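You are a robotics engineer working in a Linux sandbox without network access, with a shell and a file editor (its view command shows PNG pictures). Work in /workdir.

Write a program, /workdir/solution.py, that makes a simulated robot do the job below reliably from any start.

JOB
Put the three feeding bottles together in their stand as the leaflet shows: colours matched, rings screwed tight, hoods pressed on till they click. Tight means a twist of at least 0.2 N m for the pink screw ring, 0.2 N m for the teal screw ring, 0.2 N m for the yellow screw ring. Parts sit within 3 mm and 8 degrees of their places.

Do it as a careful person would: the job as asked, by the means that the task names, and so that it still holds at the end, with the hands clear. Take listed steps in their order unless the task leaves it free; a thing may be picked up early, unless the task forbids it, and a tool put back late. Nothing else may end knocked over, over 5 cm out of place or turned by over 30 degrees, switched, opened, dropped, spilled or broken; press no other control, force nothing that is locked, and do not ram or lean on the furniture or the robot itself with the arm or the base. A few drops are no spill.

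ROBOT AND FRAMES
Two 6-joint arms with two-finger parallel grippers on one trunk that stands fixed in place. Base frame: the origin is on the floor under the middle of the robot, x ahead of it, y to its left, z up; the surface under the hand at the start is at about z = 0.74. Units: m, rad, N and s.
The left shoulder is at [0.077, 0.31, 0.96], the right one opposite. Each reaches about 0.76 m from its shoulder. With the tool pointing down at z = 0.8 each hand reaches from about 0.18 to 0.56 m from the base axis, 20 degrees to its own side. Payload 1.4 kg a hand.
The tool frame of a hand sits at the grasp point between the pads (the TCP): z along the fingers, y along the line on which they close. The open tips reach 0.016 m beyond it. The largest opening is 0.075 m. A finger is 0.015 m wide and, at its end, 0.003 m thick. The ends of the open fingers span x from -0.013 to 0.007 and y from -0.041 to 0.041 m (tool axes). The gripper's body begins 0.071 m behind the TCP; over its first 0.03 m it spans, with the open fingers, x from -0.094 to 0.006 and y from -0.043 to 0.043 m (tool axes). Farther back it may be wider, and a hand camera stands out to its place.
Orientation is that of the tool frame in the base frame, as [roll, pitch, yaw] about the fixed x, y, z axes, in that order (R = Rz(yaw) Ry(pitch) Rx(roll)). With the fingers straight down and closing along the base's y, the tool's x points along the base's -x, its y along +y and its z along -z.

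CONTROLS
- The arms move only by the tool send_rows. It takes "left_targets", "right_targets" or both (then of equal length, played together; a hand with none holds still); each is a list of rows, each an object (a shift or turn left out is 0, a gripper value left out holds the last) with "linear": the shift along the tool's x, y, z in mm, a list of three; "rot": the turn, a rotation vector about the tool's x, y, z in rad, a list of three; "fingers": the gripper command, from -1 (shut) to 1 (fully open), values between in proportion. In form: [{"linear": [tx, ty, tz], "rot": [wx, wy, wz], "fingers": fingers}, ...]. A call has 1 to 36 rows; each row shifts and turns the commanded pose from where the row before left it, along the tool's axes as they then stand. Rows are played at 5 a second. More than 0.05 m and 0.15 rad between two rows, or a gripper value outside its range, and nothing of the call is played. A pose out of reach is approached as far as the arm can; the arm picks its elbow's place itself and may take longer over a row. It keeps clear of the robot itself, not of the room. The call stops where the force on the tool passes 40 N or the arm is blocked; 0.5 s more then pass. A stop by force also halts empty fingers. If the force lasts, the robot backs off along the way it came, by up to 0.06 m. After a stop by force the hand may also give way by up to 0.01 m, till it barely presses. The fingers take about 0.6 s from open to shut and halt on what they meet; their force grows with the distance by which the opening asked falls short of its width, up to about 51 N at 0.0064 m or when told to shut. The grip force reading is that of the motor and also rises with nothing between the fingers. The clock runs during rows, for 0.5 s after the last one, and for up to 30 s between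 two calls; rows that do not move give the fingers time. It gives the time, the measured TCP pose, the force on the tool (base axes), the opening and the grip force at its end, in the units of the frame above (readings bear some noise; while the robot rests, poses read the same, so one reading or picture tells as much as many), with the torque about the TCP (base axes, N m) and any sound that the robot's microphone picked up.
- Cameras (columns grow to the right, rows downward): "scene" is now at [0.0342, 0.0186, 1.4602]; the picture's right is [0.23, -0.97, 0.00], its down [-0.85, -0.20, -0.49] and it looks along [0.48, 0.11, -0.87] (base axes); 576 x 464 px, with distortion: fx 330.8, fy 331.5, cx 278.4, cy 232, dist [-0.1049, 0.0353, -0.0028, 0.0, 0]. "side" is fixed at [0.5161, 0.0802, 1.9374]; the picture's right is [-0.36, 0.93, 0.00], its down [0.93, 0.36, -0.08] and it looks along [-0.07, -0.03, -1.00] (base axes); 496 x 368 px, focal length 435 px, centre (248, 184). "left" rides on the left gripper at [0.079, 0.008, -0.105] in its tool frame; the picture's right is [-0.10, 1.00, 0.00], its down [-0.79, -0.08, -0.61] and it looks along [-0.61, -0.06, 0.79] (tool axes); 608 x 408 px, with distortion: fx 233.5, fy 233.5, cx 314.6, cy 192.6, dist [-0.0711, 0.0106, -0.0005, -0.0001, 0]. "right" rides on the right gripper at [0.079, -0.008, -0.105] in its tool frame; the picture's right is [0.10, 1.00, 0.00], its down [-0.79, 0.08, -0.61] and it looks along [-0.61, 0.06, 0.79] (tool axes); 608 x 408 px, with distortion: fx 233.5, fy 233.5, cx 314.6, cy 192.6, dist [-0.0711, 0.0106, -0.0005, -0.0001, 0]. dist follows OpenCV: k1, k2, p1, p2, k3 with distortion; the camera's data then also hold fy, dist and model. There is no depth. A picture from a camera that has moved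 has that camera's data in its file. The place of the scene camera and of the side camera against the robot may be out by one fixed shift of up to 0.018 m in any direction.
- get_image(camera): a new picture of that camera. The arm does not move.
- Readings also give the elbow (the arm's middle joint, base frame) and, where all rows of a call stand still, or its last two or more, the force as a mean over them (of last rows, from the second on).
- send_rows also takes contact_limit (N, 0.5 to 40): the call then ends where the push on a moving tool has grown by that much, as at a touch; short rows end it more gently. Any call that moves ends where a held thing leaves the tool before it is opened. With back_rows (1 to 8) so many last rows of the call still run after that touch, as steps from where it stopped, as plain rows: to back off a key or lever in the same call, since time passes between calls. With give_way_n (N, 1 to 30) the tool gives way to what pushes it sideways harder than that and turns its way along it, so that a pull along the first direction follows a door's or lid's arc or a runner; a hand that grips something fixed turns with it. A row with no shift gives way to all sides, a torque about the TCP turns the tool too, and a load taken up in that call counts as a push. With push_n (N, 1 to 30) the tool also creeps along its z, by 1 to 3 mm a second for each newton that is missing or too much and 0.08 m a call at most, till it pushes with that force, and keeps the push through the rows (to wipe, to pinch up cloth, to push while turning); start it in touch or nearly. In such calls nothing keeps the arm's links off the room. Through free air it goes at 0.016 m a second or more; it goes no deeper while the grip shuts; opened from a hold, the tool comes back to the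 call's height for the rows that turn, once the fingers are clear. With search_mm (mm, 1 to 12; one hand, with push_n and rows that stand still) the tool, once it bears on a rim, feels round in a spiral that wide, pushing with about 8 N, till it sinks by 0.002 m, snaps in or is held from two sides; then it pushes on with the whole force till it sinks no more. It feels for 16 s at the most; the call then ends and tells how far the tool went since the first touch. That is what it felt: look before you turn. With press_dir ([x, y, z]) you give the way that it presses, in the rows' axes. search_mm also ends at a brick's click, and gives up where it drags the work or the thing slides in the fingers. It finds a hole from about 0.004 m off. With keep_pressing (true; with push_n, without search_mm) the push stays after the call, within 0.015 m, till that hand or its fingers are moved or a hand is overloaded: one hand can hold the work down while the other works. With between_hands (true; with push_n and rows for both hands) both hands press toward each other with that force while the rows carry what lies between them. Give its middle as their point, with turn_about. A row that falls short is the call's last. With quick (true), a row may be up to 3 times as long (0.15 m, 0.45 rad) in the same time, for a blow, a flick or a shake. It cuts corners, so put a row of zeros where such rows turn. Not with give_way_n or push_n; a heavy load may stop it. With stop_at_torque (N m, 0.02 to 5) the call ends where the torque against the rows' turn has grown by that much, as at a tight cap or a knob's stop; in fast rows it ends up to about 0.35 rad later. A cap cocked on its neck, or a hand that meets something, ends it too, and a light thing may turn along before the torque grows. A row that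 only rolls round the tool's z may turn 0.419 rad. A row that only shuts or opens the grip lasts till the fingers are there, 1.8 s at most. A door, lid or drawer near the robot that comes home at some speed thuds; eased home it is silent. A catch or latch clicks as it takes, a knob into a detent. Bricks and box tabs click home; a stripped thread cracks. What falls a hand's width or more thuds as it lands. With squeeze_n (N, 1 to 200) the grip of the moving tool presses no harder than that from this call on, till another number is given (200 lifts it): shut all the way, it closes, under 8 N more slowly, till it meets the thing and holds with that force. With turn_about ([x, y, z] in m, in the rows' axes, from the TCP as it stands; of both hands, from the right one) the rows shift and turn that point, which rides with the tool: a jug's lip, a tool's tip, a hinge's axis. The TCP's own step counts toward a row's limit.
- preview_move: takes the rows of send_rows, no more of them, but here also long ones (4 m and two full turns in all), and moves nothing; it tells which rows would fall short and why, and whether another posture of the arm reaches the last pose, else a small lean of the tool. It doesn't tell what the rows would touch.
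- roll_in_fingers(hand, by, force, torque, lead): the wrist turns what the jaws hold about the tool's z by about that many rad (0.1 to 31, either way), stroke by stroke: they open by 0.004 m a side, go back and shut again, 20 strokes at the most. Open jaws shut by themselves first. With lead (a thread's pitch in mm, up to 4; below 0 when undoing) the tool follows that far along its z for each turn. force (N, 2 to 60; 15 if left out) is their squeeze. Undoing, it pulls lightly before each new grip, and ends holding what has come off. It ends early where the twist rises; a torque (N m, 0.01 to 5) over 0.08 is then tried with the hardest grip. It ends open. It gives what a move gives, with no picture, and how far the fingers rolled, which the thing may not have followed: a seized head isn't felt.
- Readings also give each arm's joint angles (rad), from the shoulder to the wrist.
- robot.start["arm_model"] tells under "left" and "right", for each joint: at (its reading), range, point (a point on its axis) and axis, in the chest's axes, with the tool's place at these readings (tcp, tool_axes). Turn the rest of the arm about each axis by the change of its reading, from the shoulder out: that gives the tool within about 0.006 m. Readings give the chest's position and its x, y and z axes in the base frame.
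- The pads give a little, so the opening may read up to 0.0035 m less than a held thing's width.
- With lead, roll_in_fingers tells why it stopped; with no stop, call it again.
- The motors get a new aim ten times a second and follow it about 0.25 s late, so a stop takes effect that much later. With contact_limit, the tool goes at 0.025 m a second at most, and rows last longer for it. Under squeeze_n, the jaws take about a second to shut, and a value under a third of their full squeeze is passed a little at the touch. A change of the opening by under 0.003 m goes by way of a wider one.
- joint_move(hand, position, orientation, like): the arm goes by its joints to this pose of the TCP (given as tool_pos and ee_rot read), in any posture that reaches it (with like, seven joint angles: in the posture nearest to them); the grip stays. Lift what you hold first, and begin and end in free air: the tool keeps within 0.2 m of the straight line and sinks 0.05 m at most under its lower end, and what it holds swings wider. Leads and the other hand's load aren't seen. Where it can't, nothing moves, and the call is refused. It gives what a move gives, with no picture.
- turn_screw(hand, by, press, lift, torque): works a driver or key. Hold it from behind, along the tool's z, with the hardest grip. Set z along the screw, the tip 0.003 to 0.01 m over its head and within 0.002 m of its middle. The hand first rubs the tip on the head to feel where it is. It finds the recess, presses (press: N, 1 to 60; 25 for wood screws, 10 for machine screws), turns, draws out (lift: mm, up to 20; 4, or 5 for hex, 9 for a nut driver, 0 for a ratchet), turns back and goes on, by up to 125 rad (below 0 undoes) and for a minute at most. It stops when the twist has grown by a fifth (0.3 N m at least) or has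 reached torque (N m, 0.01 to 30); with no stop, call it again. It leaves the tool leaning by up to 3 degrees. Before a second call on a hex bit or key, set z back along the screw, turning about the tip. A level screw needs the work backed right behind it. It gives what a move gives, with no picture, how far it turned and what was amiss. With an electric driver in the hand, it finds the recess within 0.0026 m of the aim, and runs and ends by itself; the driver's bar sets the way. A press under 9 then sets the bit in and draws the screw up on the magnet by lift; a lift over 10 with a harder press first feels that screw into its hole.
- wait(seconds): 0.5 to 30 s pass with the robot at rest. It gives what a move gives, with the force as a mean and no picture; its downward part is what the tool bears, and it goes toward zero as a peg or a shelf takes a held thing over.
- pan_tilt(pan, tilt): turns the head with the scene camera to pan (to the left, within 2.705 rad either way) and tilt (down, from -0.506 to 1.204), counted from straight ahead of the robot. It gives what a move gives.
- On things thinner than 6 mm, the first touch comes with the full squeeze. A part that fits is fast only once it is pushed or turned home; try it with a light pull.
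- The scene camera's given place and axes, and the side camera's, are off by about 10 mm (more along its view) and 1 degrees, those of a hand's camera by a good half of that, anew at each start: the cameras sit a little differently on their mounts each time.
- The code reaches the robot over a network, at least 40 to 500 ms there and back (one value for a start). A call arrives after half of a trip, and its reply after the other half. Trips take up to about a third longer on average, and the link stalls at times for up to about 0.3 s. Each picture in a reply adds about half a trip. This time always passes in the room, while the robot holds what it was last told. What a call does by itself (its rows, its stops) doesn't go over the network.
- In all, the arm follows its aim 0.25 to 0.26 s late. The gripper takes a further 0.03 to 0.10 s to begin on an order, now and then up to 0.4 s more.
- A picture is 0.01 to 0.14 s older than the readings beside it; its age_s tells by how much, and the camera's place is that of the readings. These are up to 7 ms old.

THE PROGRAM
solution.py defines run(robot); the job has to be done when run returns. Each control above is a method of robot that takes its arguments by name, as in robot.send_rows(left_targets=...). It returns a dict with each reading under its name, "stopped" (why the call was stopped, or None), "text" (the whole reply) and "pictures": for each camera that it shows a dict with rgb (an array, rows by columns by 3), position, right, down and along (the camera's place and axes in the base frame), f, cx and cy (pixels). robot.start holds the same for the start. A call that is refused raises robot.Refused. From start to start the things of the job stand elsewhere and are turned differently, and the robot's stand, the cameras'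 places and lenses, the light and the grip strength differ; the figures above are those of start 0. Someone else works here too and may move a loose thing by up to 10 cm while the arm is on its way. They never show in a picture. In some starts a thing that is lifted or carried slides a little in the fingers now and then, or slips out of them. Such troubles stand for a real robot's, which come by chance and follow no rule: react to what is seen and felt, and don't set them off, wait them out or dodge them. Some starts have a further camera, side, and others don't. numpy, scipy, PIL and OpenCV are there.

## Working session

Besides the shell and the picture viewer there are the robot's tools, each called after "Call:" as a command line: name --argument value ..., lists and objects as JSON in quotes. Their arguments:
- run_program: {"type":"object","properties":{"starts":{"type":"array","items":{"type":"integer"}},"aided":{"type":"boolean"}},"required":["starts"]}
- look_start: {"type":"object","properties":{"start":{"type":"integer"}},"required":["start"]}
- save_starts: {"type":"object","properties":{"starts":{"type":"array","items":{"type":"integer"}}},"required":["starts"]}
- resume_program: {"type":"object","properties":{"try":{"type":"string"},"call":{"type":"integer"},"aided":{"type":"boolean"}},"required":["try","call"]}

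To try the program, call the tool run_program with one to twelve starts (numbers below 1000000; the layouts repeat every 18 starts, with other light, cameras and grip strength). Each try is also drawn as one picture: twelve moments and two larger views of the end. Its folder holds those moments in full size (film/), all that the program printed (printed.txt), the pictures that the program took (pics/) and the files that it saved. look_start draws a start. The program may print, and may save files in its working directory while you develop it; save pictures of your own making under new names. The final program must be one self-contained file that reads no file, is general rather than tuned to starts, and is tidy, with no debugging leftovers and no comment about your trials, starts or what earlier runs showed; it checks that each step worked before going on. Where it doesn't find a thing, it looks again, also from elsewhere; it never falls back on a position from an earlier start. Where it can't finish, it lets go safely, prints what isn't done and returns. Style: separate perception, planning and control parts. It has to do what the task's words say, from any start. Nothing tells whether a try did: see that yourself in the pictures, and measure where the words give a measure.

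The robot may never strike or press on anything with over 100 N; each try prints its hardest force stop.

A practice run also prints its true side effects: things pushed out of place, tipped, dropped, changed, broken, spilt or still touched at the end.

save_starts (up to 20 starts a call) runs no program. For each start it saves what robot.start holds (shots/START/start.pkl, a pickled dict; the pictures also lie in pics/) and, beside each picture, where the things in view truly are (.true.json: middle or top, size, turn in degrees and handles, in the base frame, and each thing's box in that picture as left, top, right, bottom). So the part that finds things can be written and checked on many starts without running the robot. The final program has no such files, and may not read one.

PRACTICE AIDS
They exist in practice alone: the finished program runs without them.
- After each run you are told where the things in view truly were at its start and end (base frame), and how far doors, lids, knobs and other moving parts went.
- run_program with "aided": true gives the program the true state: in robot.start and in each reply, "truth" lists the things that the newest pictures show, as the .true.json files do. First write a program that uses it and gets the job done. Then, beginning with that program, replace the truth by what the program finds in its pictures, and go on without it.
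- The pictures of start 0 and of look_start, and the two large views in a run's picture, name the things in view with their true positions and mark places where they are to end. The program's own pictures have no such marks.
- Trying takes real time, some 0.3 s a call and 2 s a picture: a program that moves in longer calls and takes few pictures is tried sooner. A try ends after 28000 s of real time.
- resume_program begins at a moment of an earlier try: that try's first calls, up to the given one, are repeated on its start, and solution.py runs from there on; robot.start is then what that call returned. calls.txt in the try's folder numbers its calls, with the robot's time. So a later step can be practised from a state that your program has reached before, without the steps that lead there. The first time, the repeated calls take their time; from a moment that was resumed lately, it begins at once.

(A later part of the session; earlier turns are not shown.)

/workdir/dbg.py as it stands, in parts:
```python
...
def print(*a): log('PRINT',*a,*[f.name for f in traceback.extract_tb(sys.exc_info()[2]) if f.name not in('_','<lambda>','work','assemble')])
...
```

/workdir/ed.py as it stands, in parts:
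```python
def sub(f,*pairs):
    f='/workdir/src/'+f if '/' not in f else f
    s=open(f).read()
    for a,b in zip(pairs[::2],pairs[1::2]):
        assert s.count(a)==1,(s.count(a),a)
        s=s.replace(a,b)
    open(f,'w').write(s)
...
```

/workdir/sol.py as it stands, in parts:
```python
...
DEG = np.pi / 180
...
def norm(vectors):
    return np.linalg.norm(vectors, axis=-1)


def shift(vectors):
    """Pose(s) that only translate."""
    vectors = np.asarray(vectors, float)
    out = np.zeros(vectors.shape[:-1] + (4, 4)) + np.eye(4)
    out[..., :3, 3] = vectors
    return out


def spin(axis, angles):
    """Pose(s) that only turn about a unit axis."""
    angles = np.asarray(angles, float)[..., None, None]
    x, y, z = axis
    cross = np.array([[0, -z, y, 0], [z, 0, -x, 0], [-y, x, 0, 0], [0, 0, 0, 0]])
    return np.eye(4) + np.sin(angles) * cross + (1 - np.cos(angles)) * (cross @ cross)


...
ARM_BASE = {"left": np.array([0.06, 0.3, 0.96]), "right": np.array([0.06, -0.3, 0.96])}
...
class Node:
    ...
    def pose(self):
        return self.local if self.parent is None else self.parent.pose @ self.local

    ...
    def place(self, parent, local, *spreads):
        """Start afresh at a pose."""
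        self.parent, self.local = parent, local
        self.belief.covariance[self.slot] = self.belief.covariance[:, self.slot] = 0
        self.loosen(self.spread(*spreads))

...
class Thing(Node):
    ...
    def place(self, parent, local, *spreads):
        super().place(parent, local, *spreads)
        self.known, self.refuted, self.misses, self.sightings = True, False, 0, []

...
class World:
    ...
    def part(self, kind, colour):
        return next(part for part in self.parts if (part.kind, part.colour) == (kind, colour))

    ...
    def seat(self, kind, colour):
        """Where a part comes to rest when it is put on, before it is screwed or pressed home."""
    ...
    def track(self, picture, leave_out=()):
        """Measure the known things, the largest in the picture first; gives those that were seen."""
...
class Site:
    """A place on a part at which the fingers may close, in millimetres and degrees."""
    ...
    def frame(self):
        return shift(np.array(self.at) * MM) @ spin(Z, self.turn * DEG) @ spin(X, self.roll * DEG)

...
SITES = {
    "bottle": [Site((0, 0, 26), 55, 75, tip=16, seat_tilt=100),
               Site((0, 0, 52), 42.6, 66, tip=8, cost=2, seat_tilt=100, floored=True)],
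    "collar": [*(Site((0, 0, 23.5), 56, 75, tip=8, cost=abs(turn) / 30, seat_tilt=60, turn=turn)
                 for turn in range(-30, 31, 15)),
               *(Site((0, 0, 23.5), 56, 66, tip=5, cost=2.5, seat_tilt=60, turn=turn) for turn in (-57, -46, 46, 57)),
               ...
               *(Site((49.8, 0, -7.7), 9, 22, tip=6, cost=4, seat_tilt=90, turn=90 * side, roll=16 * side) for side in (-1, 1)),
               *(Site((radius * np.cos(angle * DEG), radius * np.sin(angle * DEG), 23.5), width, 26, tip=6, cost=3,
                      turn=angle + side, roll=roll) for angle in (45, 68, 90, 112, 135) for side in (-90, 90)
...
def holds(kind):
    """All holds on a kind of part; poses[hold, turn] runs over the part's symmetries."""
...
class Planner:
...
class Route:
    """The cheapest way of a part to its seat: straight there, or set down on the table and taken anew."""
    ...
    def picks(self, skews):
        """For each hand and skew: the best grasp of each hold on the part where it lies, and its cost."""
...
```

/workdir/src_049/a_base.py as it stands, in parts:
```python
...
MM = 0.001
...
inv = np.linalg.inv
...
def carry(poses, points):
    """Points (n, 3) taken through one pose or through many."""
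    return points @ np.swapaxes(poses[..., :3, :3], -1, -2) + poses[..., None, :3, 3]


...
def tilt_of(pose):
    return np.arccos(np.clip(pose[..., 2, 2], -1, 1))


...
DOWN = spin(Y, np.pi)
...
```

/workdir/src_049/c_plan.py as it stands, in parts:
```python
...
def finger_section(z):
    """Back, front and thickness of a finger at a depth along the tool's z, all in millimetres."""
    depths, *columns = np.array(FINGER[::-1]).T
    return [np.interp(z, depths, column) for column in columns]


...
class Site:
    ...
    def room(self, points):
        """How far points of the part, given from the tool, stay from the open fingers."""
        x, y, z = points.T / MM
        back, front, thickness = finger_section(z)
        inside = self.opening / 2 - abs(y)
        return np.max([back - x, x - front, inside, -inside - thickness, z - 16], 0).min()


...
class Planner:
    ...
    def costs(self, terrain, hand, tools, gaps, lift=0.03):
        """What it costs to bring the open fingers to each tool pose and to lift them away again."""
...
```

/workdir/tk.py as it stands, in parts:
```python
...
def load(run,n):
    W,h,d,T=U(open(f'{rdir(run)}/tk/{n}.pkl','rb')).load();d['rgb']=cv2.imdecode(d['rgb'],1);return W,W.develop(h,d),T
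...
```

```bash
cd /workdir; cat src/c_plan.py | sed -n 330,510p
```

```text
        heading = np.arctan2(*(centre - ARM_BASE[hand])[1::-1])
        tools = (shift(centre + uniform((-0.17, -0.17, distance - 0.15), (0.17, 0.17, distance + 0.03), (count, 3)))
                 @ spin(Z, heading + uniform(-2, 2, count)) @ spin(Y, uniform(-1.1, 0.3, count))
                 @ spin(X, uniform(-0.5, 0.5, count)) @ DOWN)
        if near is not None:
            tools = np.r_[tools, shift(uniform((-0.08, -0.08, 0.01), (0.08, 0.08, 0.13), (count, 3))) @ near
                          @ spin(X, uniform(-0.3, 0.3, count)) @ spin(Y, uniform(-0.3, 0.3, count))]
        joints = tool.solve(tools)
        costs = 0.15 * posture_cost(joints - tool.offset) + (0.5 * norm(joints - tool.joints) if near is None
                                                             else 2 * norm(joints - np.nan_to_num(tool.solve(near))))
        tools, joints, costs = (values[np.isfinite(costs)] for values in (tools, joints, costs))
        eyes = (tools @ camera.local)[:, None, :3, 3]
        shown = pick_pixels(self.open_view(hand, load), camera.picture.to_pixels(carry(inv(tools @ camera.local), points)))
        rays = points + np.linspace(0.05, 0.8, 16)[:, None, None, None] * (eyes - points)
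        shown &= (rays[..., 2] > Terrain(self.world, subject).heights(rays)[..., 0]).all(0)
        costs += 8 * (1 - shown.mean(1)) + 3 * abs(norm(eyes[:, 0] - centre) / distance - 1)
        if subject and tilt_of(subject[0].pose) > 45 * DEG:
            costs += 6 * end_on(subject[0].kind, carry(inv(subject[0].pose), eyes[:, 0]), 65)
        for eye in used:
            costs += 3 * ramp(norm(eyes[:, 0] - eye), 0.12, 0.02)
        best = np.argsort(costs)[:400]
        room = self.clearance(Terrain(self.world), hand, joints[best], gap if load else WIDEST, load=load)
        if not (room > 0.018).any():
            raise Trouble("no free view")
        return joints[best[room > 0.018][0]]

    def path(self, hand, goal, gap, load=None):
        """Closely spaced joints from here to a goal: straight if that is free, else up, across and down."""
        tool, terrain = self.world.tools[hand], Terrain(self.world)

        def climb(joints, height, stray):
            pose = tool.frames(joints)[-1]
            *drift, pitch = stray * self.random.normal((-0.02, 0, 0, -0.3), (0.05, 0.05, 0, 0.35))
            rises = np.arange(0, height - pose[2, 3], 0.015)[1:, None]
            pitching = about(pose[:3, 3], spin(spin(Z, joints[0])[:3, 1], pitch * ramp(rises[:, 0], 0, 0.12)))
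            steps = tool.solve(shift(rises * Z + ramp(rises, 0.03, 0.12) * drift) @ pitching @ pose)
            steps = steps[np.isfinite(steps).all(1)] - tool.offset
            return np.vstack([joints, np.clip(steps, JOINT_LOW + 0.04, JOINT_HIGH - 0.04) + tool.offset])

        # a load is carried low, so that it does not fall far if it slips
        heights = np.arange(min(tool.position[2], tool.frames(goal)[-1, 2, 3], 1.0), 1.13, 0.025)
        trials = sorted(product(heights, range(8)), key=lambda trial: trial[0] + (0.012 if load else 0.3) * trial[1])
        best = np.inf, np.inf, None
        for count, (height, variant) in enumerate(trials):
            joints = densify(np.r_[climb(tool.joints, height, variant > 0), climb(goal, height, variant > 0)[::-1]], 0.025)
            room = self.clearance(terrain, hand, joints, gap, load=load)
            way = np.r_[0, np.cumsum(norm(np.diff(tool.frames(joints)[:, -1, :3, 3], axis=0)))]
            lack = (np.minimum(ROOMY, np.minimum(room[0] + 0.3 * way, room[-1] + 0.3 * (way[-1] - way))) - room).max()
            best = min(best, (way[-1] + 50 * lack, lack, joints), key=lambda tried: tried[0])
            if best[1] < np.interp(count, (10, 30), (3, 8)) * MM:
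                break
        if best[1] > 21 * MM:
            raise Trouble("no free path")
        return best[2]

    def stroke(self, hand, ring, angle, press, side):
        """The best way to turn a ring or hood clockwise by up to an angle, pressed down and leant to a side."""
        options, tool = holds(ring.kind), self.world.tools[hand]
        usable = options.seatable & np.array([site is SITES[ring.kind][0] for site in options.sites])
        tools = shift(ring.position) @ options.poses[usable, ::-1]
        terrain, leant = Terrain(self.world, self.world.parts_at(ring.pose)), wedging(ring.position, side) @ tools
        costs = self.costs(terrain, hand, np.array([tools, leant]), STROKE_OPENING).max(0)
        costs += 6 * (tools[..., :3, 1] @ np.cross(Z, side)) ** 2
        strength = np.zeros(costs.shape)
        strength[costs < 14] = press_limit(tool.solve(leant[costs < 14]), holding(side, 1))
        step, best = 2 * np.pi / tools.shape[1], Stroke(-np.inf, hand, None, 0, 0, side)
        weakest, dearest = strength, costs
        for steps in range(1, 1 + min(int(np.ceil(angle / step)), 26)):
            jump = norm(tool.solve(np.roll(tools, -steps, 1)) - tool.solve(np.roll(tools, 1 - steps, 1))) > 0.45
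            weakest = np.minimum(weakest, np.roll(strength, -steps, 1)) * ~jump
            dearest = np.maximum(dearest, np.roll(costs, -steps, 1))
            turn = min(steps * step, angle)
            merit = np.where(weakest > 0, np.log(turn) + 3 * np.minimum(weakest / press, 1) - 0.08 * dearest, -np.inf)
            index = np.unravel_index(np.argmax(merit), merit.shape)
            if merit[index] > best.merit:
                start = shift(-ring.position) @ tools[index]
                best = Stroke(merit[index], hand, start, turn, min(weakest[index], press), side)
        return best


Pick = namedtuple("Pick", "cost hand site grasp")


class Route:
    """The cheapest way of a part to its seat: straight there, or set down on the table and taken anew."""

    RELAY_COST = 5.0
    # a pick that goes wrong may send the part out of reach, so its cost counts twice beyond this
    EASY = 8.0
    SKEWS = [(x * DEG, z * DEG) for x in range(-30, 31, 10) for z in range(-30, 31, 10) if 0 < np.hypot(x, z) < 33]

    def __init__(self, planner, part, seat, when="now"):
        """When is "now", "later" (once the earlier steps are done) or "early" (to a relay that will be in reach later)."""
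        self.planner, self.part, self.seat, self.holds = planner, part, seat, holds(part.kind)
        world, self.early = planner.world, when == "early"
        gone = [part] + [other for other in world.parts if when == "later" and STEPS.index(other.kind) < STEPS.index(part.kind)]
        towers = None if when == "now" else max(seat[2, 3] + part.shape.points[:, 2].max(), TABLE + 0.13)
        self.around_relays = Terrain(world, gone, towers)
        self.terrain = Terrain(world, gone) if self.early else self.around_relays
        self.around_seat = Terrain(world, gone + world.parts_at(seat))
        self.gaps = np.array([[site.opening * MM] for site in self.holds.sites])
        self.entry = ENTRIES[part.kind].clear
        self.seating = {hand: self._reach(self.around_seat, hand, seat[None], self.holds.seatable, lift=self.entry)[0]
                        for hand in HANDS}

    def _reach(self, terrain, hand, poses, wanted=slice(None), stride=1, **options):
        """The cost of each hold on the part at each of its poses."""
        out = np.full((len(poses), len(self.gaps)), np.inf)
        tools = poses[:, None, None] @ self.holds.poses[wanted, ::stride]
        out[:, wanted] = self.planner.costs(terrain, hand, tools, self.gaps[wanted], **options).min(2)
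        return out

    @cached_property
    def relays(self):
        """The relay poses, the cost from each to the seat, and for each hand the cost onward from each hold."""
        poses = self.planner.relay_poses(self.around_relays, self.part, [rest[0] for rest in usual_rests(self.part.kind)])
        shaky = (self.part.kind == "collar") & (tilt_of(poses) < 0.5)
        reach = {hand: self._reach(self.around_relays, hand, poses, stride=1 if self.part.kind == "collar" else 3)
                 for hand in HANDS}
        onward = self.seating
        for _ in range(2):
            rest = np.min([(reach[hand] + self.holds.costs + onward[hand]).min(1) for hand in HANDS], 0)
            rest += self.RELAY_COST * (1 + 2 * shaky)
            onward = {hand: np.vstack([self.seating[hand], reach[hand] + rest[:, None]]).min(0) for hand in HANDS}
        if self.early:
            onward = {hand: (reach[hand] + rest[:, None]).min(0, initial=np.inf) for hand in HANDS}
        return poses, rest, onward

    def picks(self, skews):
        """For each hand and skew: the best grasp of each hold on the part where it lies, and its cost."""
        widths = np.array([[site.width * MM] for site in self.holds.sites])
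        for hand, (x, z) in product(HANDS, skews):
            if norm(self.part.position - ARM_BASE[hand]) < 0.85:
                moves, own_costs = skewed(self.part.kind, x, z)
                grasps = self.holds.poses @ moves
                tools = self.part.pose @ grasps
                costs = self.planner.costs(self.terrain, hand, tools, self.gaps) + own_costs[:, None]
                if self.planner.world.parts_at(self.part.pose):
                    costs += np.minimum(self.planner.costs(self.terrain, hand, tools, widths), 25)
                for tool in self.part.tried_grasps:
                    costs += 4 * ramp(np.linalg.norm(tools - tool, axis=(2, 3)), 0.7, 0.2)
                costs += np.maximum(costs - self.EASY, 0)
                yield hand, grasps[np.arange(len(grasps)), costs.argmin(1)], costs.min(1)

    def best_pick(self, ready=None):
        def cheapest(onward):
            found = [Pick(np.inf, None, None, None)]
            for hand, grasps, costs in picks:
                total = costs + onward[hand] - 2 * (hand == ready)
                found.append(Pick(total.min(), hand, self.holds.sites[total.argmin()], grasps[total.argmin()]))
            return min(found, key=lambda pick: pick.cost)

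        def easiest():
            return min((costs.min() for *_, costs in picks), default=np.inf)

        picks = list(self.picks([(0, 0)]))
        if easiest() > 13:
            picks += self.picks(self.SKEWS)
        direct = cheapest(self.seating)
        return cheapest(self.relays[2]) if self.early or direct.cost > easiest() + self.RELAY_COST + 2 else direct

    def best_goal(self, hand, site):
        """Where to take the part as it lies in the hand: a pose, and whether that is its seat."""
        def cheapest(terrain, poses, extra, **options):
            poses = poses[:, None] @ symmetries(self.part.kind)
            costs = self.planner.costs(terrain, hand, poses @ inv(self.part.local), site.opening * MM, **options) + extra
            return (costs.min(), poses.reshape(-1, 4, 4)[np.argmin(costs)]) if costs.size else (np.inf, None)

        fit_to_seat = site.seat_tilt > 0 and np.pi - tilt_of(self.part.local) < (site.seat_tilt + 10) * DEG
        seated = cheapest(self.around_seat, self.seat[None], 0 if fit_to_seat and not self.early else np.inf, lift=self.entry)
        relayed = seated
        if seated[0] > self.RELAY_COST + 2:
            poses, onward, _ = self.relays
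            risk = 25 * (1 - site.firmness) * norm(poses[:, :3, 3] - self.part.position)
            relayed = cheapest(self.terrain, poses, (onward + risk)[:, None])
        if min(seated[0], relayed[0]) == np.inf:
            return self.planner.nearest_rest(hand, self.part, site.opening * MM), False
        return (seated[1], True) if seated[0] <= relayed[0] else (relayed[1], False)
```

```bash
cd /workdir; grep -n "collar" src/a_base.py; sed -n '/^def collar_shape/,/^$/p' src/a_base.py; grep -n "FINGER =" -A3 src/a_base.py; grep -n "^RESTS" -A8 src/a_base.py; cat t54.py; cat tk.py; python3 sh.py 049_116 2 1.0 185 196 200 204; ./lg.sh 049_117 206 235 200
```

```text
32:STEPS = ("bottle", "collar", "straw", "teat", "ring", "hood")
240:    "collar": Shape(hoop([(22.2, 48.1), (28.1, 48.1), (28.1, 54.8), (22.2, 54.8)])
287:    "collar": [(0, 4, 4), (60, 9, 4), (180, 5, 3)],
294:SEATS = {"collar": 17.3 * MM, "straw": 33 * MM, "teat": 84 * MM, "ring": 59 * MM, "hood": 90 * MM}
306:    "bottle": (40, 29, -3, 11, 3.2), "collar": (45, 27, 2, 14, 0), "straw": (84, 30, 14, 24, 5),
311:    return RESTS.get(kind, [UPRIGHT])[:2 if kind == "collar" else 1]
262:FINGER = [(16, -4.1, 5.9, 2.5), (12, -9.3, 5.9, 3.6), (-7.3, -23.2, 6.1, 6.5), (-24, -32.8, 6.3, 12.5),
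263-          (-38, -43.1, 6.4, 18.6), (-46, -62, 6.5, 22), (-54, -94, 6.5, 23), (-62, -94, 6.5, 23)]
264-CAMERA_AT = np.array([79.0, 0, -105])
265-WIDEST = 0.075
285:RESTS = {
286-    "bottle": [UPRIGHT, (90, 3, 3)],
287-    "collar": [(0, 4, 4), (60, 9, 4), (180, 5, 3)],
288-    "straw": [(78, 5, 3), (180, 3, 2)],
289-    "teat": [UPRIGHT, PROPPED, (114, 8, 3)],
290-    "ring": [UPRIGHT, PROPPED, (180, 6, 2)],
291-    "hood": [UPRIGHT, PROPPED, (95, 8, 3), (170, 10, 3)],
292-}
293-# height of each part's centre over the centre of its bottle, once in place
# best pick per site at a logged moment
import sys
from tk import *
for a in sys.argv[1:]:
    run,n,kind,x,y=a.split(',');W,pic,T=load(run,int(n));W.track(pic)
    p=min((p for p in W.parts if p.kind==kind),key=lambda p:norm(p.position[:2]*1000-(float(x),float(y))));p.tried_grasps=p.tried_grasps[:-1]
    R=Route(Planner(W),p,W.seat(kind,'teal'));B={}
    for h,G,C in R.picks([(0,0)]+R.SKEWS):
        for i in np.flatnonzero(np.isfinite(C)):
            k=(h[0],SITES[kind].index(R.holds.sites[i]))
            if C[i]<B.get(k,(1e9,))[0]: B[k]=(C[i],p.pose@G[i],h,R.gaps[i])
    print(a,p.position*1000,p.pose[:3,2])
    for k,(c,t,h,g) in sorted(B.items(),key=lambda b:b[1][0])[:6]:
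        q=W.tools[h].solve(t);print('  ',k,'%.1f'%c,'tilt %d incl %d'%(180-tilt_of(t)/DEG,np.arcsin(t[2,1])/DEG),(q/DEG).round(),'room %.1f'%(1000*R.planner.clearance(R.terrain,h,q[None],g,4)[0]),'post %.1f'%posture_cost(q-W.tools[h].offset))
import os;os.environ['OPENBLAS_NUM_THREADS']='1'
import pickle,glob,cv2,numpy as np,sol as S
from sol import *
from dv import grid,showfit,overlay,classes
np.set_printoptions(precision=1,suppress=True,linewidth=200)
class U(pickle.Unpickler):
    def persistent_load(s,i):
        if i[0]=='pic':
            p=Picture.__new__(Picture);p.focal,p.centre,p.size=i[1:4];p.valid=np.unpackbits(i[4])[:p.size.prod()].reshape(p.size[::-1]).astype(bool);return p
        return None if i[0]=='robot' else getattr(S,i[1]) if i[0]=='class' else SHAPES[i[1]] if i[0]=='shape' else []
def rdir(run): return glob.glob('/workdir/runs/'+run.replace('_','_start'))[0]
def calls(run,d='tk'): return sorted(int(f[:-4]) for f in os.listdir(rdir(run)+'/'+d))
def load(run,n):
    W,h,d,T=U(open(f'{rdir(run)}/tk/{n}.pkl','rb')).load();d['rgb']=cv2.imdecode(d['rgb'],1);return W,W.develop(h,d),T
def job(run,n): return U(open(f'{rdir(run)}/st/{n}.pkl','rb')).load()
def true(p,T):
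    L=[t for t in T if t['name'].split()[-1]==p.kind and (t['name'].split()[0] not in COLOURS or t['name'].split()[0]==p.colour)]
    if not L: return None
    t=min(L,key=lambda t:norm(p.position-t['centre']));return shift(t['centre'])@spin(Z,t['yaw']*DEG)@spin(X,t['tilt']*DEG)
206 look left 2 d [-0.3 0.2 -0.3] bad
209 look left 2 d [-0. -0.4 0.] bad
209 pick left collar [684 588 765] y120 t1 true [679 586 767] y121 t0 site 7 cost 3.8 tilt 60 incl 0 [33 78 -49 12 -39 28]
211 settle 2 [-0.2 0.6 -2.4] F [1.3 0.3 -0.3] 
214 MOVED collar [679 586 767] t0 [674 584 766] t17 close_on settle glide
215 MOVED collar [674 584 766] t17 [669 584 759] t49 close_on settle glide
216 MOVED collar [669 584 759] t49 [666 581 757] t56 close_on settle glide
219 settle 8 [1.5 1.4 3.6] F [-1. -0.8 -0.3] 
220 MOVED collar [666 581 757] t56 [652 588 757] t56 close_on grip set_fingers
220 ! {'stopped in row 2 (left hand)': 'the held thing left the tool; the commanded pose is now the measured one'}
220 grip 0.0 [3.6 -0.4 2.6]
222 PRINT The collar of the pink bottle: the fingers did not close well on the pink collar pick close_on
222 TASK collar [684 588 765] y120 t1 true [652 588 757] y-174 t56 -> pink MB 325
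225 look left 0 d [0. 0. 0.] bad pink_collar(0.9 0.11 0.5 28)
227 look left 3 d [-0. 0.1 -0.] bad pink_collar(1.0 0.03 0.1 30)
227 found collar [659 590 753] y6 t55 true [652 588 757] y-174 t56
229 look left 2 d [-0.2 0. -0.9] bad
232 look left 2 d [0.1 -1.4 -0.1] bad
232 pick left collar [656 590 755] y6 t56 true [652 588 757] y-174 t56 site 37 cost 17 tilt 63 incl -34 [38 71 -29 -2. -44 -10]
```

View /workdir/v/a.png

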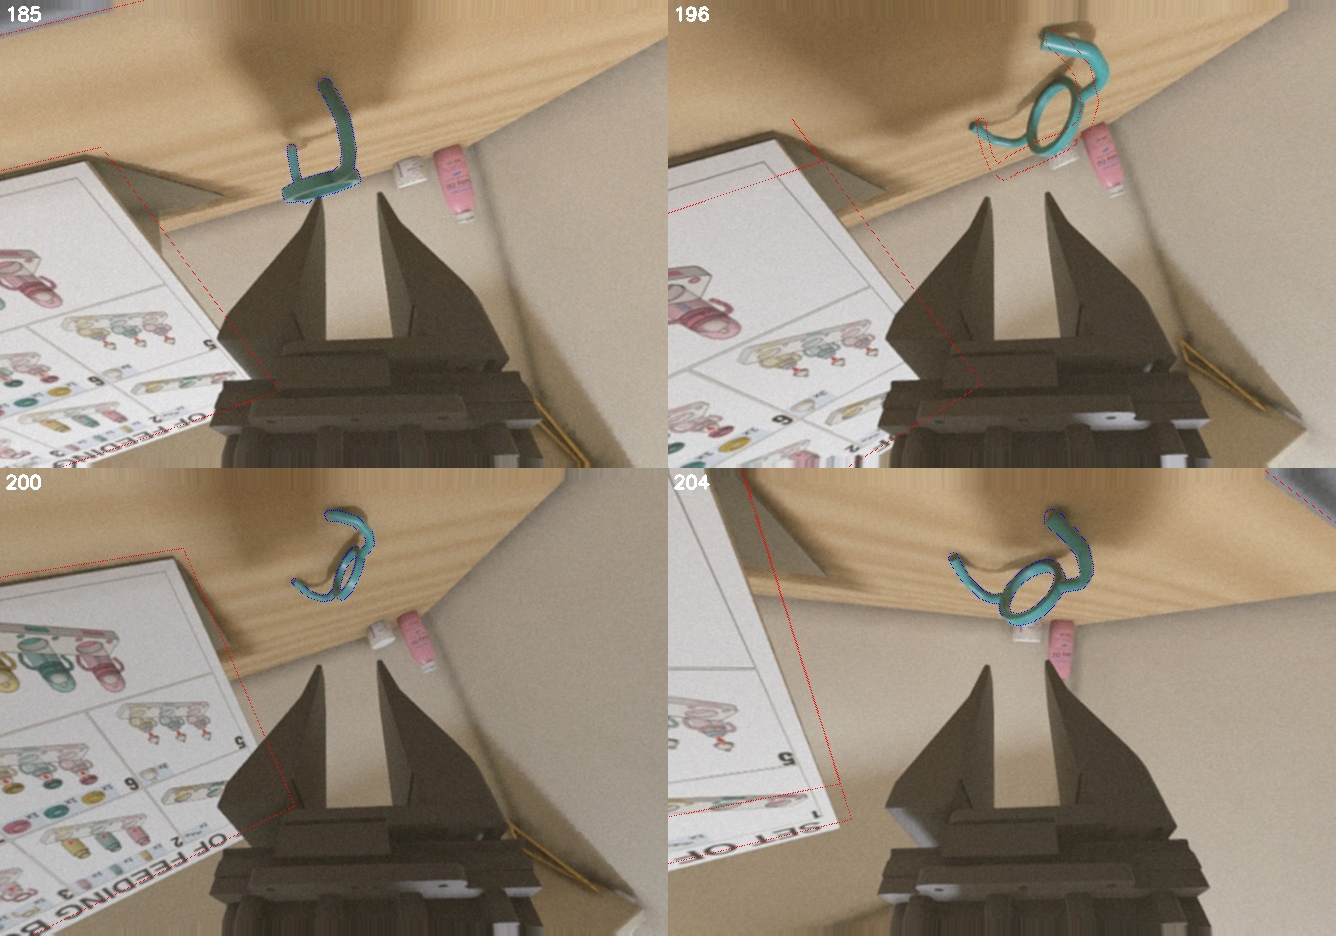

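```bash
cd /workdir; sed -n 228,246p src/a_base.py; python3 mv.py 049_116 185 192 L; python3 mv.py 049_117 209 220 L; python3 t54.py 049_116,182,collar,790,444 049_116,200,collar,797,456; python3 ps.py 039 collar | tail -40
```

```text
    x, y = length / 2, width / 2
    rims = [block((s * x, s * (x - 4)), (7 - y, y - 7), (0, 11.5), flat=True) for s in (-1, 1)]
    rims += [block((7 - x, x - 7), (s * y, s * (y - 4)), (0, 11.5), flat=True) for s in (-1, 1)]
    return [slab(length, width, (0, 4), 10)] + rims + [solid([(r, 4), (r, h)], at, sharp=False) for *at, r, h in fixtures]


WELLS = {"pink": (-125, 5), "teal": (0, 5), "yellow": (125, 5)}
LEAFLET_LEAN = spin(Y, 30 * DEG)
HANDLE = [(29, 51.7), (42.1, 51.5), (50, 43.3), (51.9, 27.5), (47.8, 13), (43.4, 5.2)]
SHAPES = {
    "bottle": Shape([solid([(26.4, 0.5), (27.6, 2.5), (27.4, 95.5), (24.6, 99.5), (21, 103)]),
                     solid([(21.3, 103), (21.3, 123.4)])], 62),
    "collar": Shape(hoop([(22.2, 48.1), (28.1, 48.1), (28.1, 54.8), (22.2, 54.8)])
                    + rod(HANDLE, 4) + rod([(-x, z) for x, z in HANDLE], 4), 28),
    "straw": Shape([solid([(3.4, z), (3.4, z + 20)]) for z in (0.7, 20, 40)]
                   + [solid([(7.2, 60), (15.8, 65), (18, 70)]), solid([(20.7, 70), (20.7, 72)]),
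                      solid([(14, 72), (12.5, 81.7)])], 41),
    "teat": Shape([solid([(21.3, 0.4), (21.3, 2.5)]), solid([(17.3, 2.5), (17.8, 12), (14.8, 19), (7, 26)]),
                   solid([(6.5, 26), (5.9, 34.5), (4.6, 38.4), (3.5, 39.5)])], 20),
186 l settle q [ 12  76 -51   9   1  15] mv [ 11  15  13 -43  -7  -1] lag [  6  32 -34   8  -3   3] L [ -6 -14 -15 -11  -9  -8] [ 4 13  6  9  7 -1]
187 l settle q [ 12  76 -49   8   1  15] mv [  2   4  32 -10   8   1] lag [  6  25 -21  -1  -8   5] L [ -6 -14 -15 -11  -9  -8] [ 4 13  6  9  7 -1]
188 l settle q [ 12  76 -52   9   1  15] mv [  0  11 -38   6  -3   1] lag [  5  25 -24  16  -7   4] L [ -6 -14 -15 -11  -9  -8] [ 4 13  6  9  7 -1]
189 l settle q [ 12  77 -52   7   1  15] mv [  3  18  -1 -30  -6   4] lag [  7  31 -29  13  -5   2] L [ -6 -14 -15 -11  -9  -8] [ 4 13  6  9  7 -1]
190 l settle q [ 12  77 -49   6   1  15] mv [  0  -3  43 -21   5   0] lag [  9  27 -36   5  -9   3] L [ -6 -14 -15 -11  -9  -8] [ 4 13  6  9  7 -1]
191 l settle q [ 12  78 -51   7   1  15] mv [  2  11 -31  18  -1   1] lag [  8  22 -22  -3 -12   4] L [ -6 -14 -15 -11  -9  -8] [ 4 13  6  9  7 -1]
192 l grip q [ 12  78 -51   7   1  15] mv [ 1  5 -5 -2 -6  4] lag [  7  18 -18   0  -5   0] L [ -6 -14 -15 -11  -9  -8] [ 4 13  6  9  7 -1]
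210 l settle q [ 33  75 -49  11 -38  32] mv [  2   8  53 -38   1   7] lag [-2 12 13 -2  7  7] L [ -4 -22 -17 -17  -6 -10] [ 5 17 17  9  6  8]
211 l settle q [ 33  75 -49  12 -38  31] mv [  0   2 -10  15   3  -7] lag [ -4   4  29 -18   3  -4] L [ -4 -22 -17 -17  -6 -10] [ 5 17 17  9  6  8]
212 l settle q [ 33  76 -48  10 -38  32] mv [ -1  25  14 -32   0   8] lag [  0  15  13 -18  -7   6] L [ -4 -22 -17 -17  -6 -10] [ 5 17 17  9  6  8]
213 l settle q [ 33  76 -48   9 -38  31] mv [  0 -14   3 -23   1  -8] lag [ -1  32 -26  14  -6  -3] L [ -4 -22 -17 -17  -6 -10] [ 5 17 17  9  6  8]
214 l settle q [ 33  75 -46   8 -38  32] mv [  0  -7  46 -14  -4   6] lag [ -2  31 -21   6  -3   8] L [ -4 -22 -17 -17  -6 -10] [ 5 17 17  9  6  8]
215 l settle q [ 33  77 -50  10 -38  31] mv [  0  26 -74  39   1  -5] lag [ -1  15  -1 -15   5   0] L [ -4 -22 -17 -17  -6 -10] [ 5 17 17  9  6  8]
216 l settle q [ 33  76 -47   9 -38  32] mv [  0  -8  51 -23  -4   5] lag [ -1  18 -12   0   6   6] L [ -4 -22 -17 -17  -6 -10] [ 5 17 17  9  6  8]
217 l settle q [ 33  76 -49   9 -38  31] mv [  1  -3 -34   3   2  -6] lag [ -1  25 -19  13   6   0] L [ -4 -22 -17 -17  -6 -10] [ 5 17 17  9  6  8]
218 l settle q [ 33  76 -48  10 -38  32] mv [-1 -6 22 16  1  9] lag [  0  24  -2 -16   6   4] L [ -4 -22 -17 -17  -6 -10] [ 5 17 17  9  6  8]
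219 l settle q [ 33  76 -49  10 -38  31] mv [  1   8 -24  -3   2  -8] lag [ -1  23 -17  -4   2  -5] L [ -4 -22 -17 -17  -6 -10] [ 5 17 17  9  6  8]
220 l grip q [ 33  77 -50   9 -39  31] mv [  0  11 -19 -11 -17  -7] lag [-2 12  3  7 19  2] L [ -4 -22 -17 -17  -6 -10] [ 5 17 17  9  6  8]
049_116,182,collar,790,444 [789.8 445.  767.2] [-0. -0.  1.]
   ('l', 10) 27.6 tilt 55 incl 11 [ 12.  79. -52.   9.   2.  13.] room 19.0 post 1.0
049_116,200,collar,797,456 [798.6 456.3 755.6] [0.3 0.8 0.5]
047_97 271 collar 390 291 t61 s8 c5.0 tilt 34 incl -28 slip
047_97 290 collar 396 303 t60 s8 c4.6 tilt 29 incl -28 ok
047_98 139 collar 536 495 t1 s3 c2.2 tilt 35 incl 0 ok
047_98 166 collar 649 555 t58 s31 c19.5 tilt 51 incl -31 ok
047_98 184 collar 418 212 t60 s5 c3.1 tilt 37 incl 28 ok
047_98 208 collar 795 427 t1 s10 c29.5 tilt 55 incl 11 close
047_98 226 collar 799 434 t60 s18 c34.8 tilt 62 incl 45 ok
047_98 247 collar 415 210 t61 s8 c3.1 tilt 31 incl -28 ok
047_99 161 collar 529 510 t1 s4 c2.4 tilt 36 incl 0 ok
047_99 187 collar 679 589 t1 s7 c3.5 tilt 60 incl 0 close
047_99 211 collar 652 597 t56 s37 c16.0 tilt 63 incl -33 ok
047_99 230 collar 419 68 t60 s5 c3.2 tilt 34 incl 28 ok
049_115 113 collar 357 200 t1 s4 c0.5 tilt 36 incl 0 ok
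049_115 135 collar 734 488 t1 s2 c16.5 tilt 60 incl 0 ok
049_115 182 collar 514 584 t49 s18 c16.5 tilt 47 incl 40 ok
049_115 200 collar 380 271 t60 s8 c3.2 tilt 34 incl -28 ok
049_116 135 collar 531 510 t1 s3 c2.1 tilt 35 incl 0 ok
049_116 160 collar 643 572 t2 s3 c1.2 tilt 45 incl 0 ok
049_116 185 collar 790 445 t1 s10 c42.0 tilt 55 incl 11 close
049_117 167 collar 535 510 t1 s4 c2.3 tilt 36 incl 0 ok
049_117 209 collar 684 589 t1 s7 c3.8 tilt 60 incl 0 close
049_117 232 collar 656 590 t56 s37 c17.6 tilt 63 incl -34 ok
049_117 257 collar 419 68 t60 s5 c3.2 tilt 34 incl 28 ok
049_118 176 collar 371 611 t0 s2 c0.2 tilt 5 incl 0 ok
049_118 202 collar 517 633 t2 s8 c1.3 tilt 23 incl 2 ok
049_119 137 collar 434 622 t0 s1 c1.3 tilt 24 incl 0 ok
049_119 161 collar 684 483 t1 s5 c2.3 tilt 48 incl 0 ok
049_120 119 collar 443 566 t0 s2 c0.5 tilt 17 incl 0 ok
049_120 143 collar 554 464 t51 s5 c2.9 tilt 36 incl 22 ok
049_120 166 collar 296 632 t63 s30 c14.1 tilt 27 incl 27 ok
049_120 189 collar 321 319 t60 s8 c3.0 tilt 34 incl -29 ok
049_121 150 collar 483 503 t1 s3 c1.5 tilt 29 incl 0 ok
049_122 174 collar 517 508 t0 s2 c0.7 tilt 12 incl 0 ok
049_123 161 collar 568 635 t1 s5 c1.3 tilt 42 incl 0 ok
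049_124 121 collar 696 419 t2 s3 c0.9 tilt 45 incl 0 ok
049_124 148 collar 430 465 t0 s2 c1.1 tilt 18 incl 0 ok
049_124 173 collar 522 465 t0 s3 c2.1 tilt 35 incl 0 ok
049_125 152 collar 532 574 t2 s2 c1.0 tilt 27 incl 0 ok
049_125 176 collar 662 560 t64 s30 c14.5 tilt 41 incl 26 ok
049_125 198 collar 356 282 t60 s5 c3.2 tilt 37 incl 27 ok
```

```bash
cd /workdir; cat > t60.py <<'E'
# coverage of toppled collars at far reach
import sys,time
from tk import *
W,pic,T=load('049_116',200);W.track(pic)
p=W.part('collar','teal');p.tried_grasps=[];P0=p.pose.copy();base=ARM_BASE['left']
def best():
    R=Route(Planner(W),p,W.seat('collar','teal'));b=(np.inf,-1)
    for h,G,C in R.picks([(0,0)]+R.SKEWS):
        i=C.argmin()
        if C[i]<b[0]: b=(C[i],SITES['collar'].index(R.holds.sites[i]))
    return b
t=time.time();print(len(holds('collar').sites),'actual',best(),norm((p.position-base)[:2]),time.time()-t)
for r in map(float,sys.argv[1:]):
    row=[]
    for yaw in range(90,271,15):
        c=base*(1,1,0)+spin(Z,11*DEG)[:3,0]*r+P0[2,3]*Z
        p.place(None,shift(c)@spin(Z,(yaw+11)*DEG)@spin(X,61*DEG),1,1);b=best();row.append('%3.0f(%2d)'%b)
    print(r,*row)
E
time python3 t60.py 0.70 0.72 0.74
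```

```text
602 actual (inf, -1) 0.7549525953504566 2.8721683025360107
0.7  20(31)  21(30)  17(24)  15(24)  12(18)   5(18)   5(24)   8(18)  16(29)  13(17)   7(17)   5(17)   6(17)
0.72  28(25)  24(24)  21(24)  25(24)  17(18)  11(18)   6(24)  18(18)  19(23)  13(23)  12(23)   5(17)   5(17)
0.74 inf(-1)  59(18)  38(19)  42(13)  32(18)  14(18)  30(18)  22(18)  21(10)  19(23)  12(23)  12(23)   6(17)
real	0m9.473s
user	0m9.174s
sys	0m0.296s
```

```bash
cd /workdir; python3 t60.py 0.755 0.77 0.785; python3 - <<'E'
from ed import *
sub('c_plan.py','''               *(Site((radius * np.cos(angle * DEG)''','''               *(Site((39, 0, 23.5), 8, 26, tip=6, cost=6, turn=turn, roll=roll) for turn in (0, 180) for roll in (-75, 75)),
               *(Site((46, 0, 19.4), 8, 26, tip=6, cost=6, turn=turn + 35 * side, roll=30 * side * (1 if turn else -1))
                 for turn in (0, 180) for side in (-1, 1)),
               *(Site((radius * np.cos(angle * DEG)''')
E
python3 build.py; python3 -c "
from sol import *
for s in SITES['collar'][11:21]: print(s.at,s.frame[:3,1].round(2))"; python3 t60.py 0.74 0.755 0.77 0.785
```

```text
602 actual (inf, -1) 0.7549525953504566 2.3269460201263428
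0.755 inf(-1) inf(-1)  64(30)  55(30) inf(-1)  41(10)  32(10)  25(10)  23(10)  20(10)  18(23)  13(23)  12(17)
0.77 inf(-1) inf(-1) inf(-1) inf(-1) inf(-1)  46(10)  35(10)  28(10)  24(10)  21(10)  31(23)  23(23)  31(17)
0.785 inf(-1) inf(-1) inf(-1) inf(-1) inf(-1) inf(-1)  42(10)  36(10)  41(10)  36(10) inf(-1) inf(-1) inf(-1)
(49.8, 0, -7.7) [ 0.96  0.   -0.28]
(49.8, 0, -7.7) [-0.96  0.    0.28]
(39, 0, 23.5) [ 0.    0.26 -0.97]
(39, 0, 23.5) [0.   0.26 0.97]
(39, 0, 23.5) [-0.   -0.26 -0.97]
(39, 0, 23.5) [-0.   -0.26  0.97]
(46, 0, 19.4) [0.5  0.71 0.5 ]
(46, 0, 19.4) [-0.5   0.71 -0.5 ]
(46, 0, 19.4) [-0.5  -0.71 -0.5 ]
(46, 0, 19.4) [ 0.5  -0.71  0.5 ]
617 actual (inf, -1) 0.7549525953504566 3.5738563537597656
0.74 inf(-1)  59(26)  38(27)  42(21)  32(26)  14(26)  19(20)  11(20)  20(20)  19(31)  12(31)  12(31)   6(25)
0.755 inf(-1) inf(-1)  64(38)  55(38) inf(-1)  36(20)  21(20)  23(20)  23(10)  20(10)  18(31)  13(31)  12(25)
0.77 inf(-1) inf(-1) inf(-1) inf(-1) inf(-1)  46(10)  28(20)  25(20)  24(10)  21(10)  31(31)  23(31)  31(25)
0.785 inf(-1) inf(-1) inf(-1) inf(-1) inf(-1)  65(20)  40(20)  36(10)  37(20)  36(10) inf(-1) inf(-1) inf(-1)
```

```bash
cd /workdir; cp src_049/c_plan.py src/c_plan.py; python3 build.py; sed -n '/^def carry/,/^def combine/p;/^JOINT_LOW/,+6p' src/a_base.py; grep -n "ARM_BASE =\|STRAIGHT_ELBOW =\|^DOWN" src/a_base.py; cat > t61.py <<'E'
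import sys,time
from tk import *
W,pic,T=load('049_116',200);W.track(pic)
p=W.part('collar','teal');p.tried_grasps=[];P0=p.pose.copy();base=ARM_BASE['left']
def snatch(R,hand,count=40000):
    part,rnd=R.part,R.planner.random;u=rnd.uniform
    body=carry(part.pose,R.holds.body[::1+len(R.holds.body)//1500])
    heading=np.arctan2(*(part.position-ARM_BASE[hand])[1::-1])
    site=Site((0,0,0),8,30,tip=6)
    tools=shift(body[rnd.integers(len(body),size=count)])@spin(Z,heading+u(-.8,.8,count))@spin(Y,-u(.4,1.25,count))@DOWN@spin(Z,u(-1,1,count))@shift(-site.contact)
    c=R.planner.costs(R.terrain,hand,tools,.03);ok=np.isfinite(c);print('reach',ok.sum())
    out=[]
    for t,cc in zip(tools[ok],c[ok]):
        q=carry(inv(t),body);room=site.room(q)
        if room<2: continue
        x,y,z=q.T/MM;b,f,_=finger_section(z);ins=(abs(y)<15)&(x>b)&(x<f)&(z<16)
        out.append((cc,room,np.ptp(y[ins]),*carry(inv(part.pose)@t,site.contact)[0]*1000,*(inv(part.pose)@t)[:3,1],180-tilt_of(t)/DEG,np.arcsin(t[2,1])/DEG))
    out=np.array(sorted(out));print(len(out));print(out[:25])
R=Route(Planner(W),p,W.seat('collar','teal'));t=time.time();snatch(R,'left');print(time.time()-t)
E
python3 t61.py
```

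```text
def carry(poses, points):
    """Points (n, 3) taken through one pose or through many."""
    return points @ np.swapaxes(poses[..., :3, :3], -1, -2) + poses[..., None, :3, 3]


def adjoint(pose):
    """Takes a small move in the pose's own axes to the same move in the base frame."""
    out = np.zeros((6, 6))
    out[:3, :3] = out[3:, 3:] = pose[:3, :3]
    out[:3, 3:] = np.cross(pose[:3, 3], pose[:3, :3].T).T
    return out


def tilt_of(pose):
    return np.arccos(np.clip(pose[..., 2, 2], -1, 1))


def yaw_of(pose):
    return np.arctan2(pose[..., 1, 0], pose[..., 0, 0])


def wrap(angle, period=2 * np.pi):
    return (angle + period / 2) % period - period / 2


def ramp(value, low, high):
    return np.clip((value - low) / (high - low), 0, 1)


def resample(values, at, wanted):
    return np.stack([np.interp(wanted, at, column) for column in values.T], 1)


def combine(*choices):
JOINT_LOW = np.array([-2.5, -1.53, STRAIGHT_ELBOW + 0.1, -1.53, -1.53, -2.05])
JOINT_HIGH = np.array([2.5, 2.05, 1.48, 1.53, 1.53, 2.05])
COMPLIANCE = np.array([0.0135, 0.0135, 0.0135, 0.1085, 0.1085, 0.1085])
LINK_MASSES = np.array([0, 1.4, 1.0, 0.45, 0.4, 0.6])
MASS_CENTRES = np.array([[0, 0, 0], [0, 0, 0.132], [0.1225, 0, 0.03], [0.037, 0, 0], [0.02, 0, 0], [0.08, 0, -0.005]])


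115:DOWN = spin(Y, np.pi)
122:ARM_BASE = {"left": np.array([0.06, 0.3, 0.96]), "right": np.array([0.06, -0.3, 0.96])}
126:STRAIGHT_ELBOW = -np.arctan2(0.245, 0.06)
reach 43
3
[[ 10.1   3.   13.8  46.2   0.7  19.    0.7  -0.7  -0.1  58.6 -38.9]
 [ 12.    4.9   9.5  50.9  -0.3  12.7   0.8  -0.6  -0.   55.8 -35.1]
 [ 14.6   2.8  16.1  45.3  -1.2  19.2   0.7  -0.7  -0.1  60.5 -45.6]]
0.18678045272827148
```

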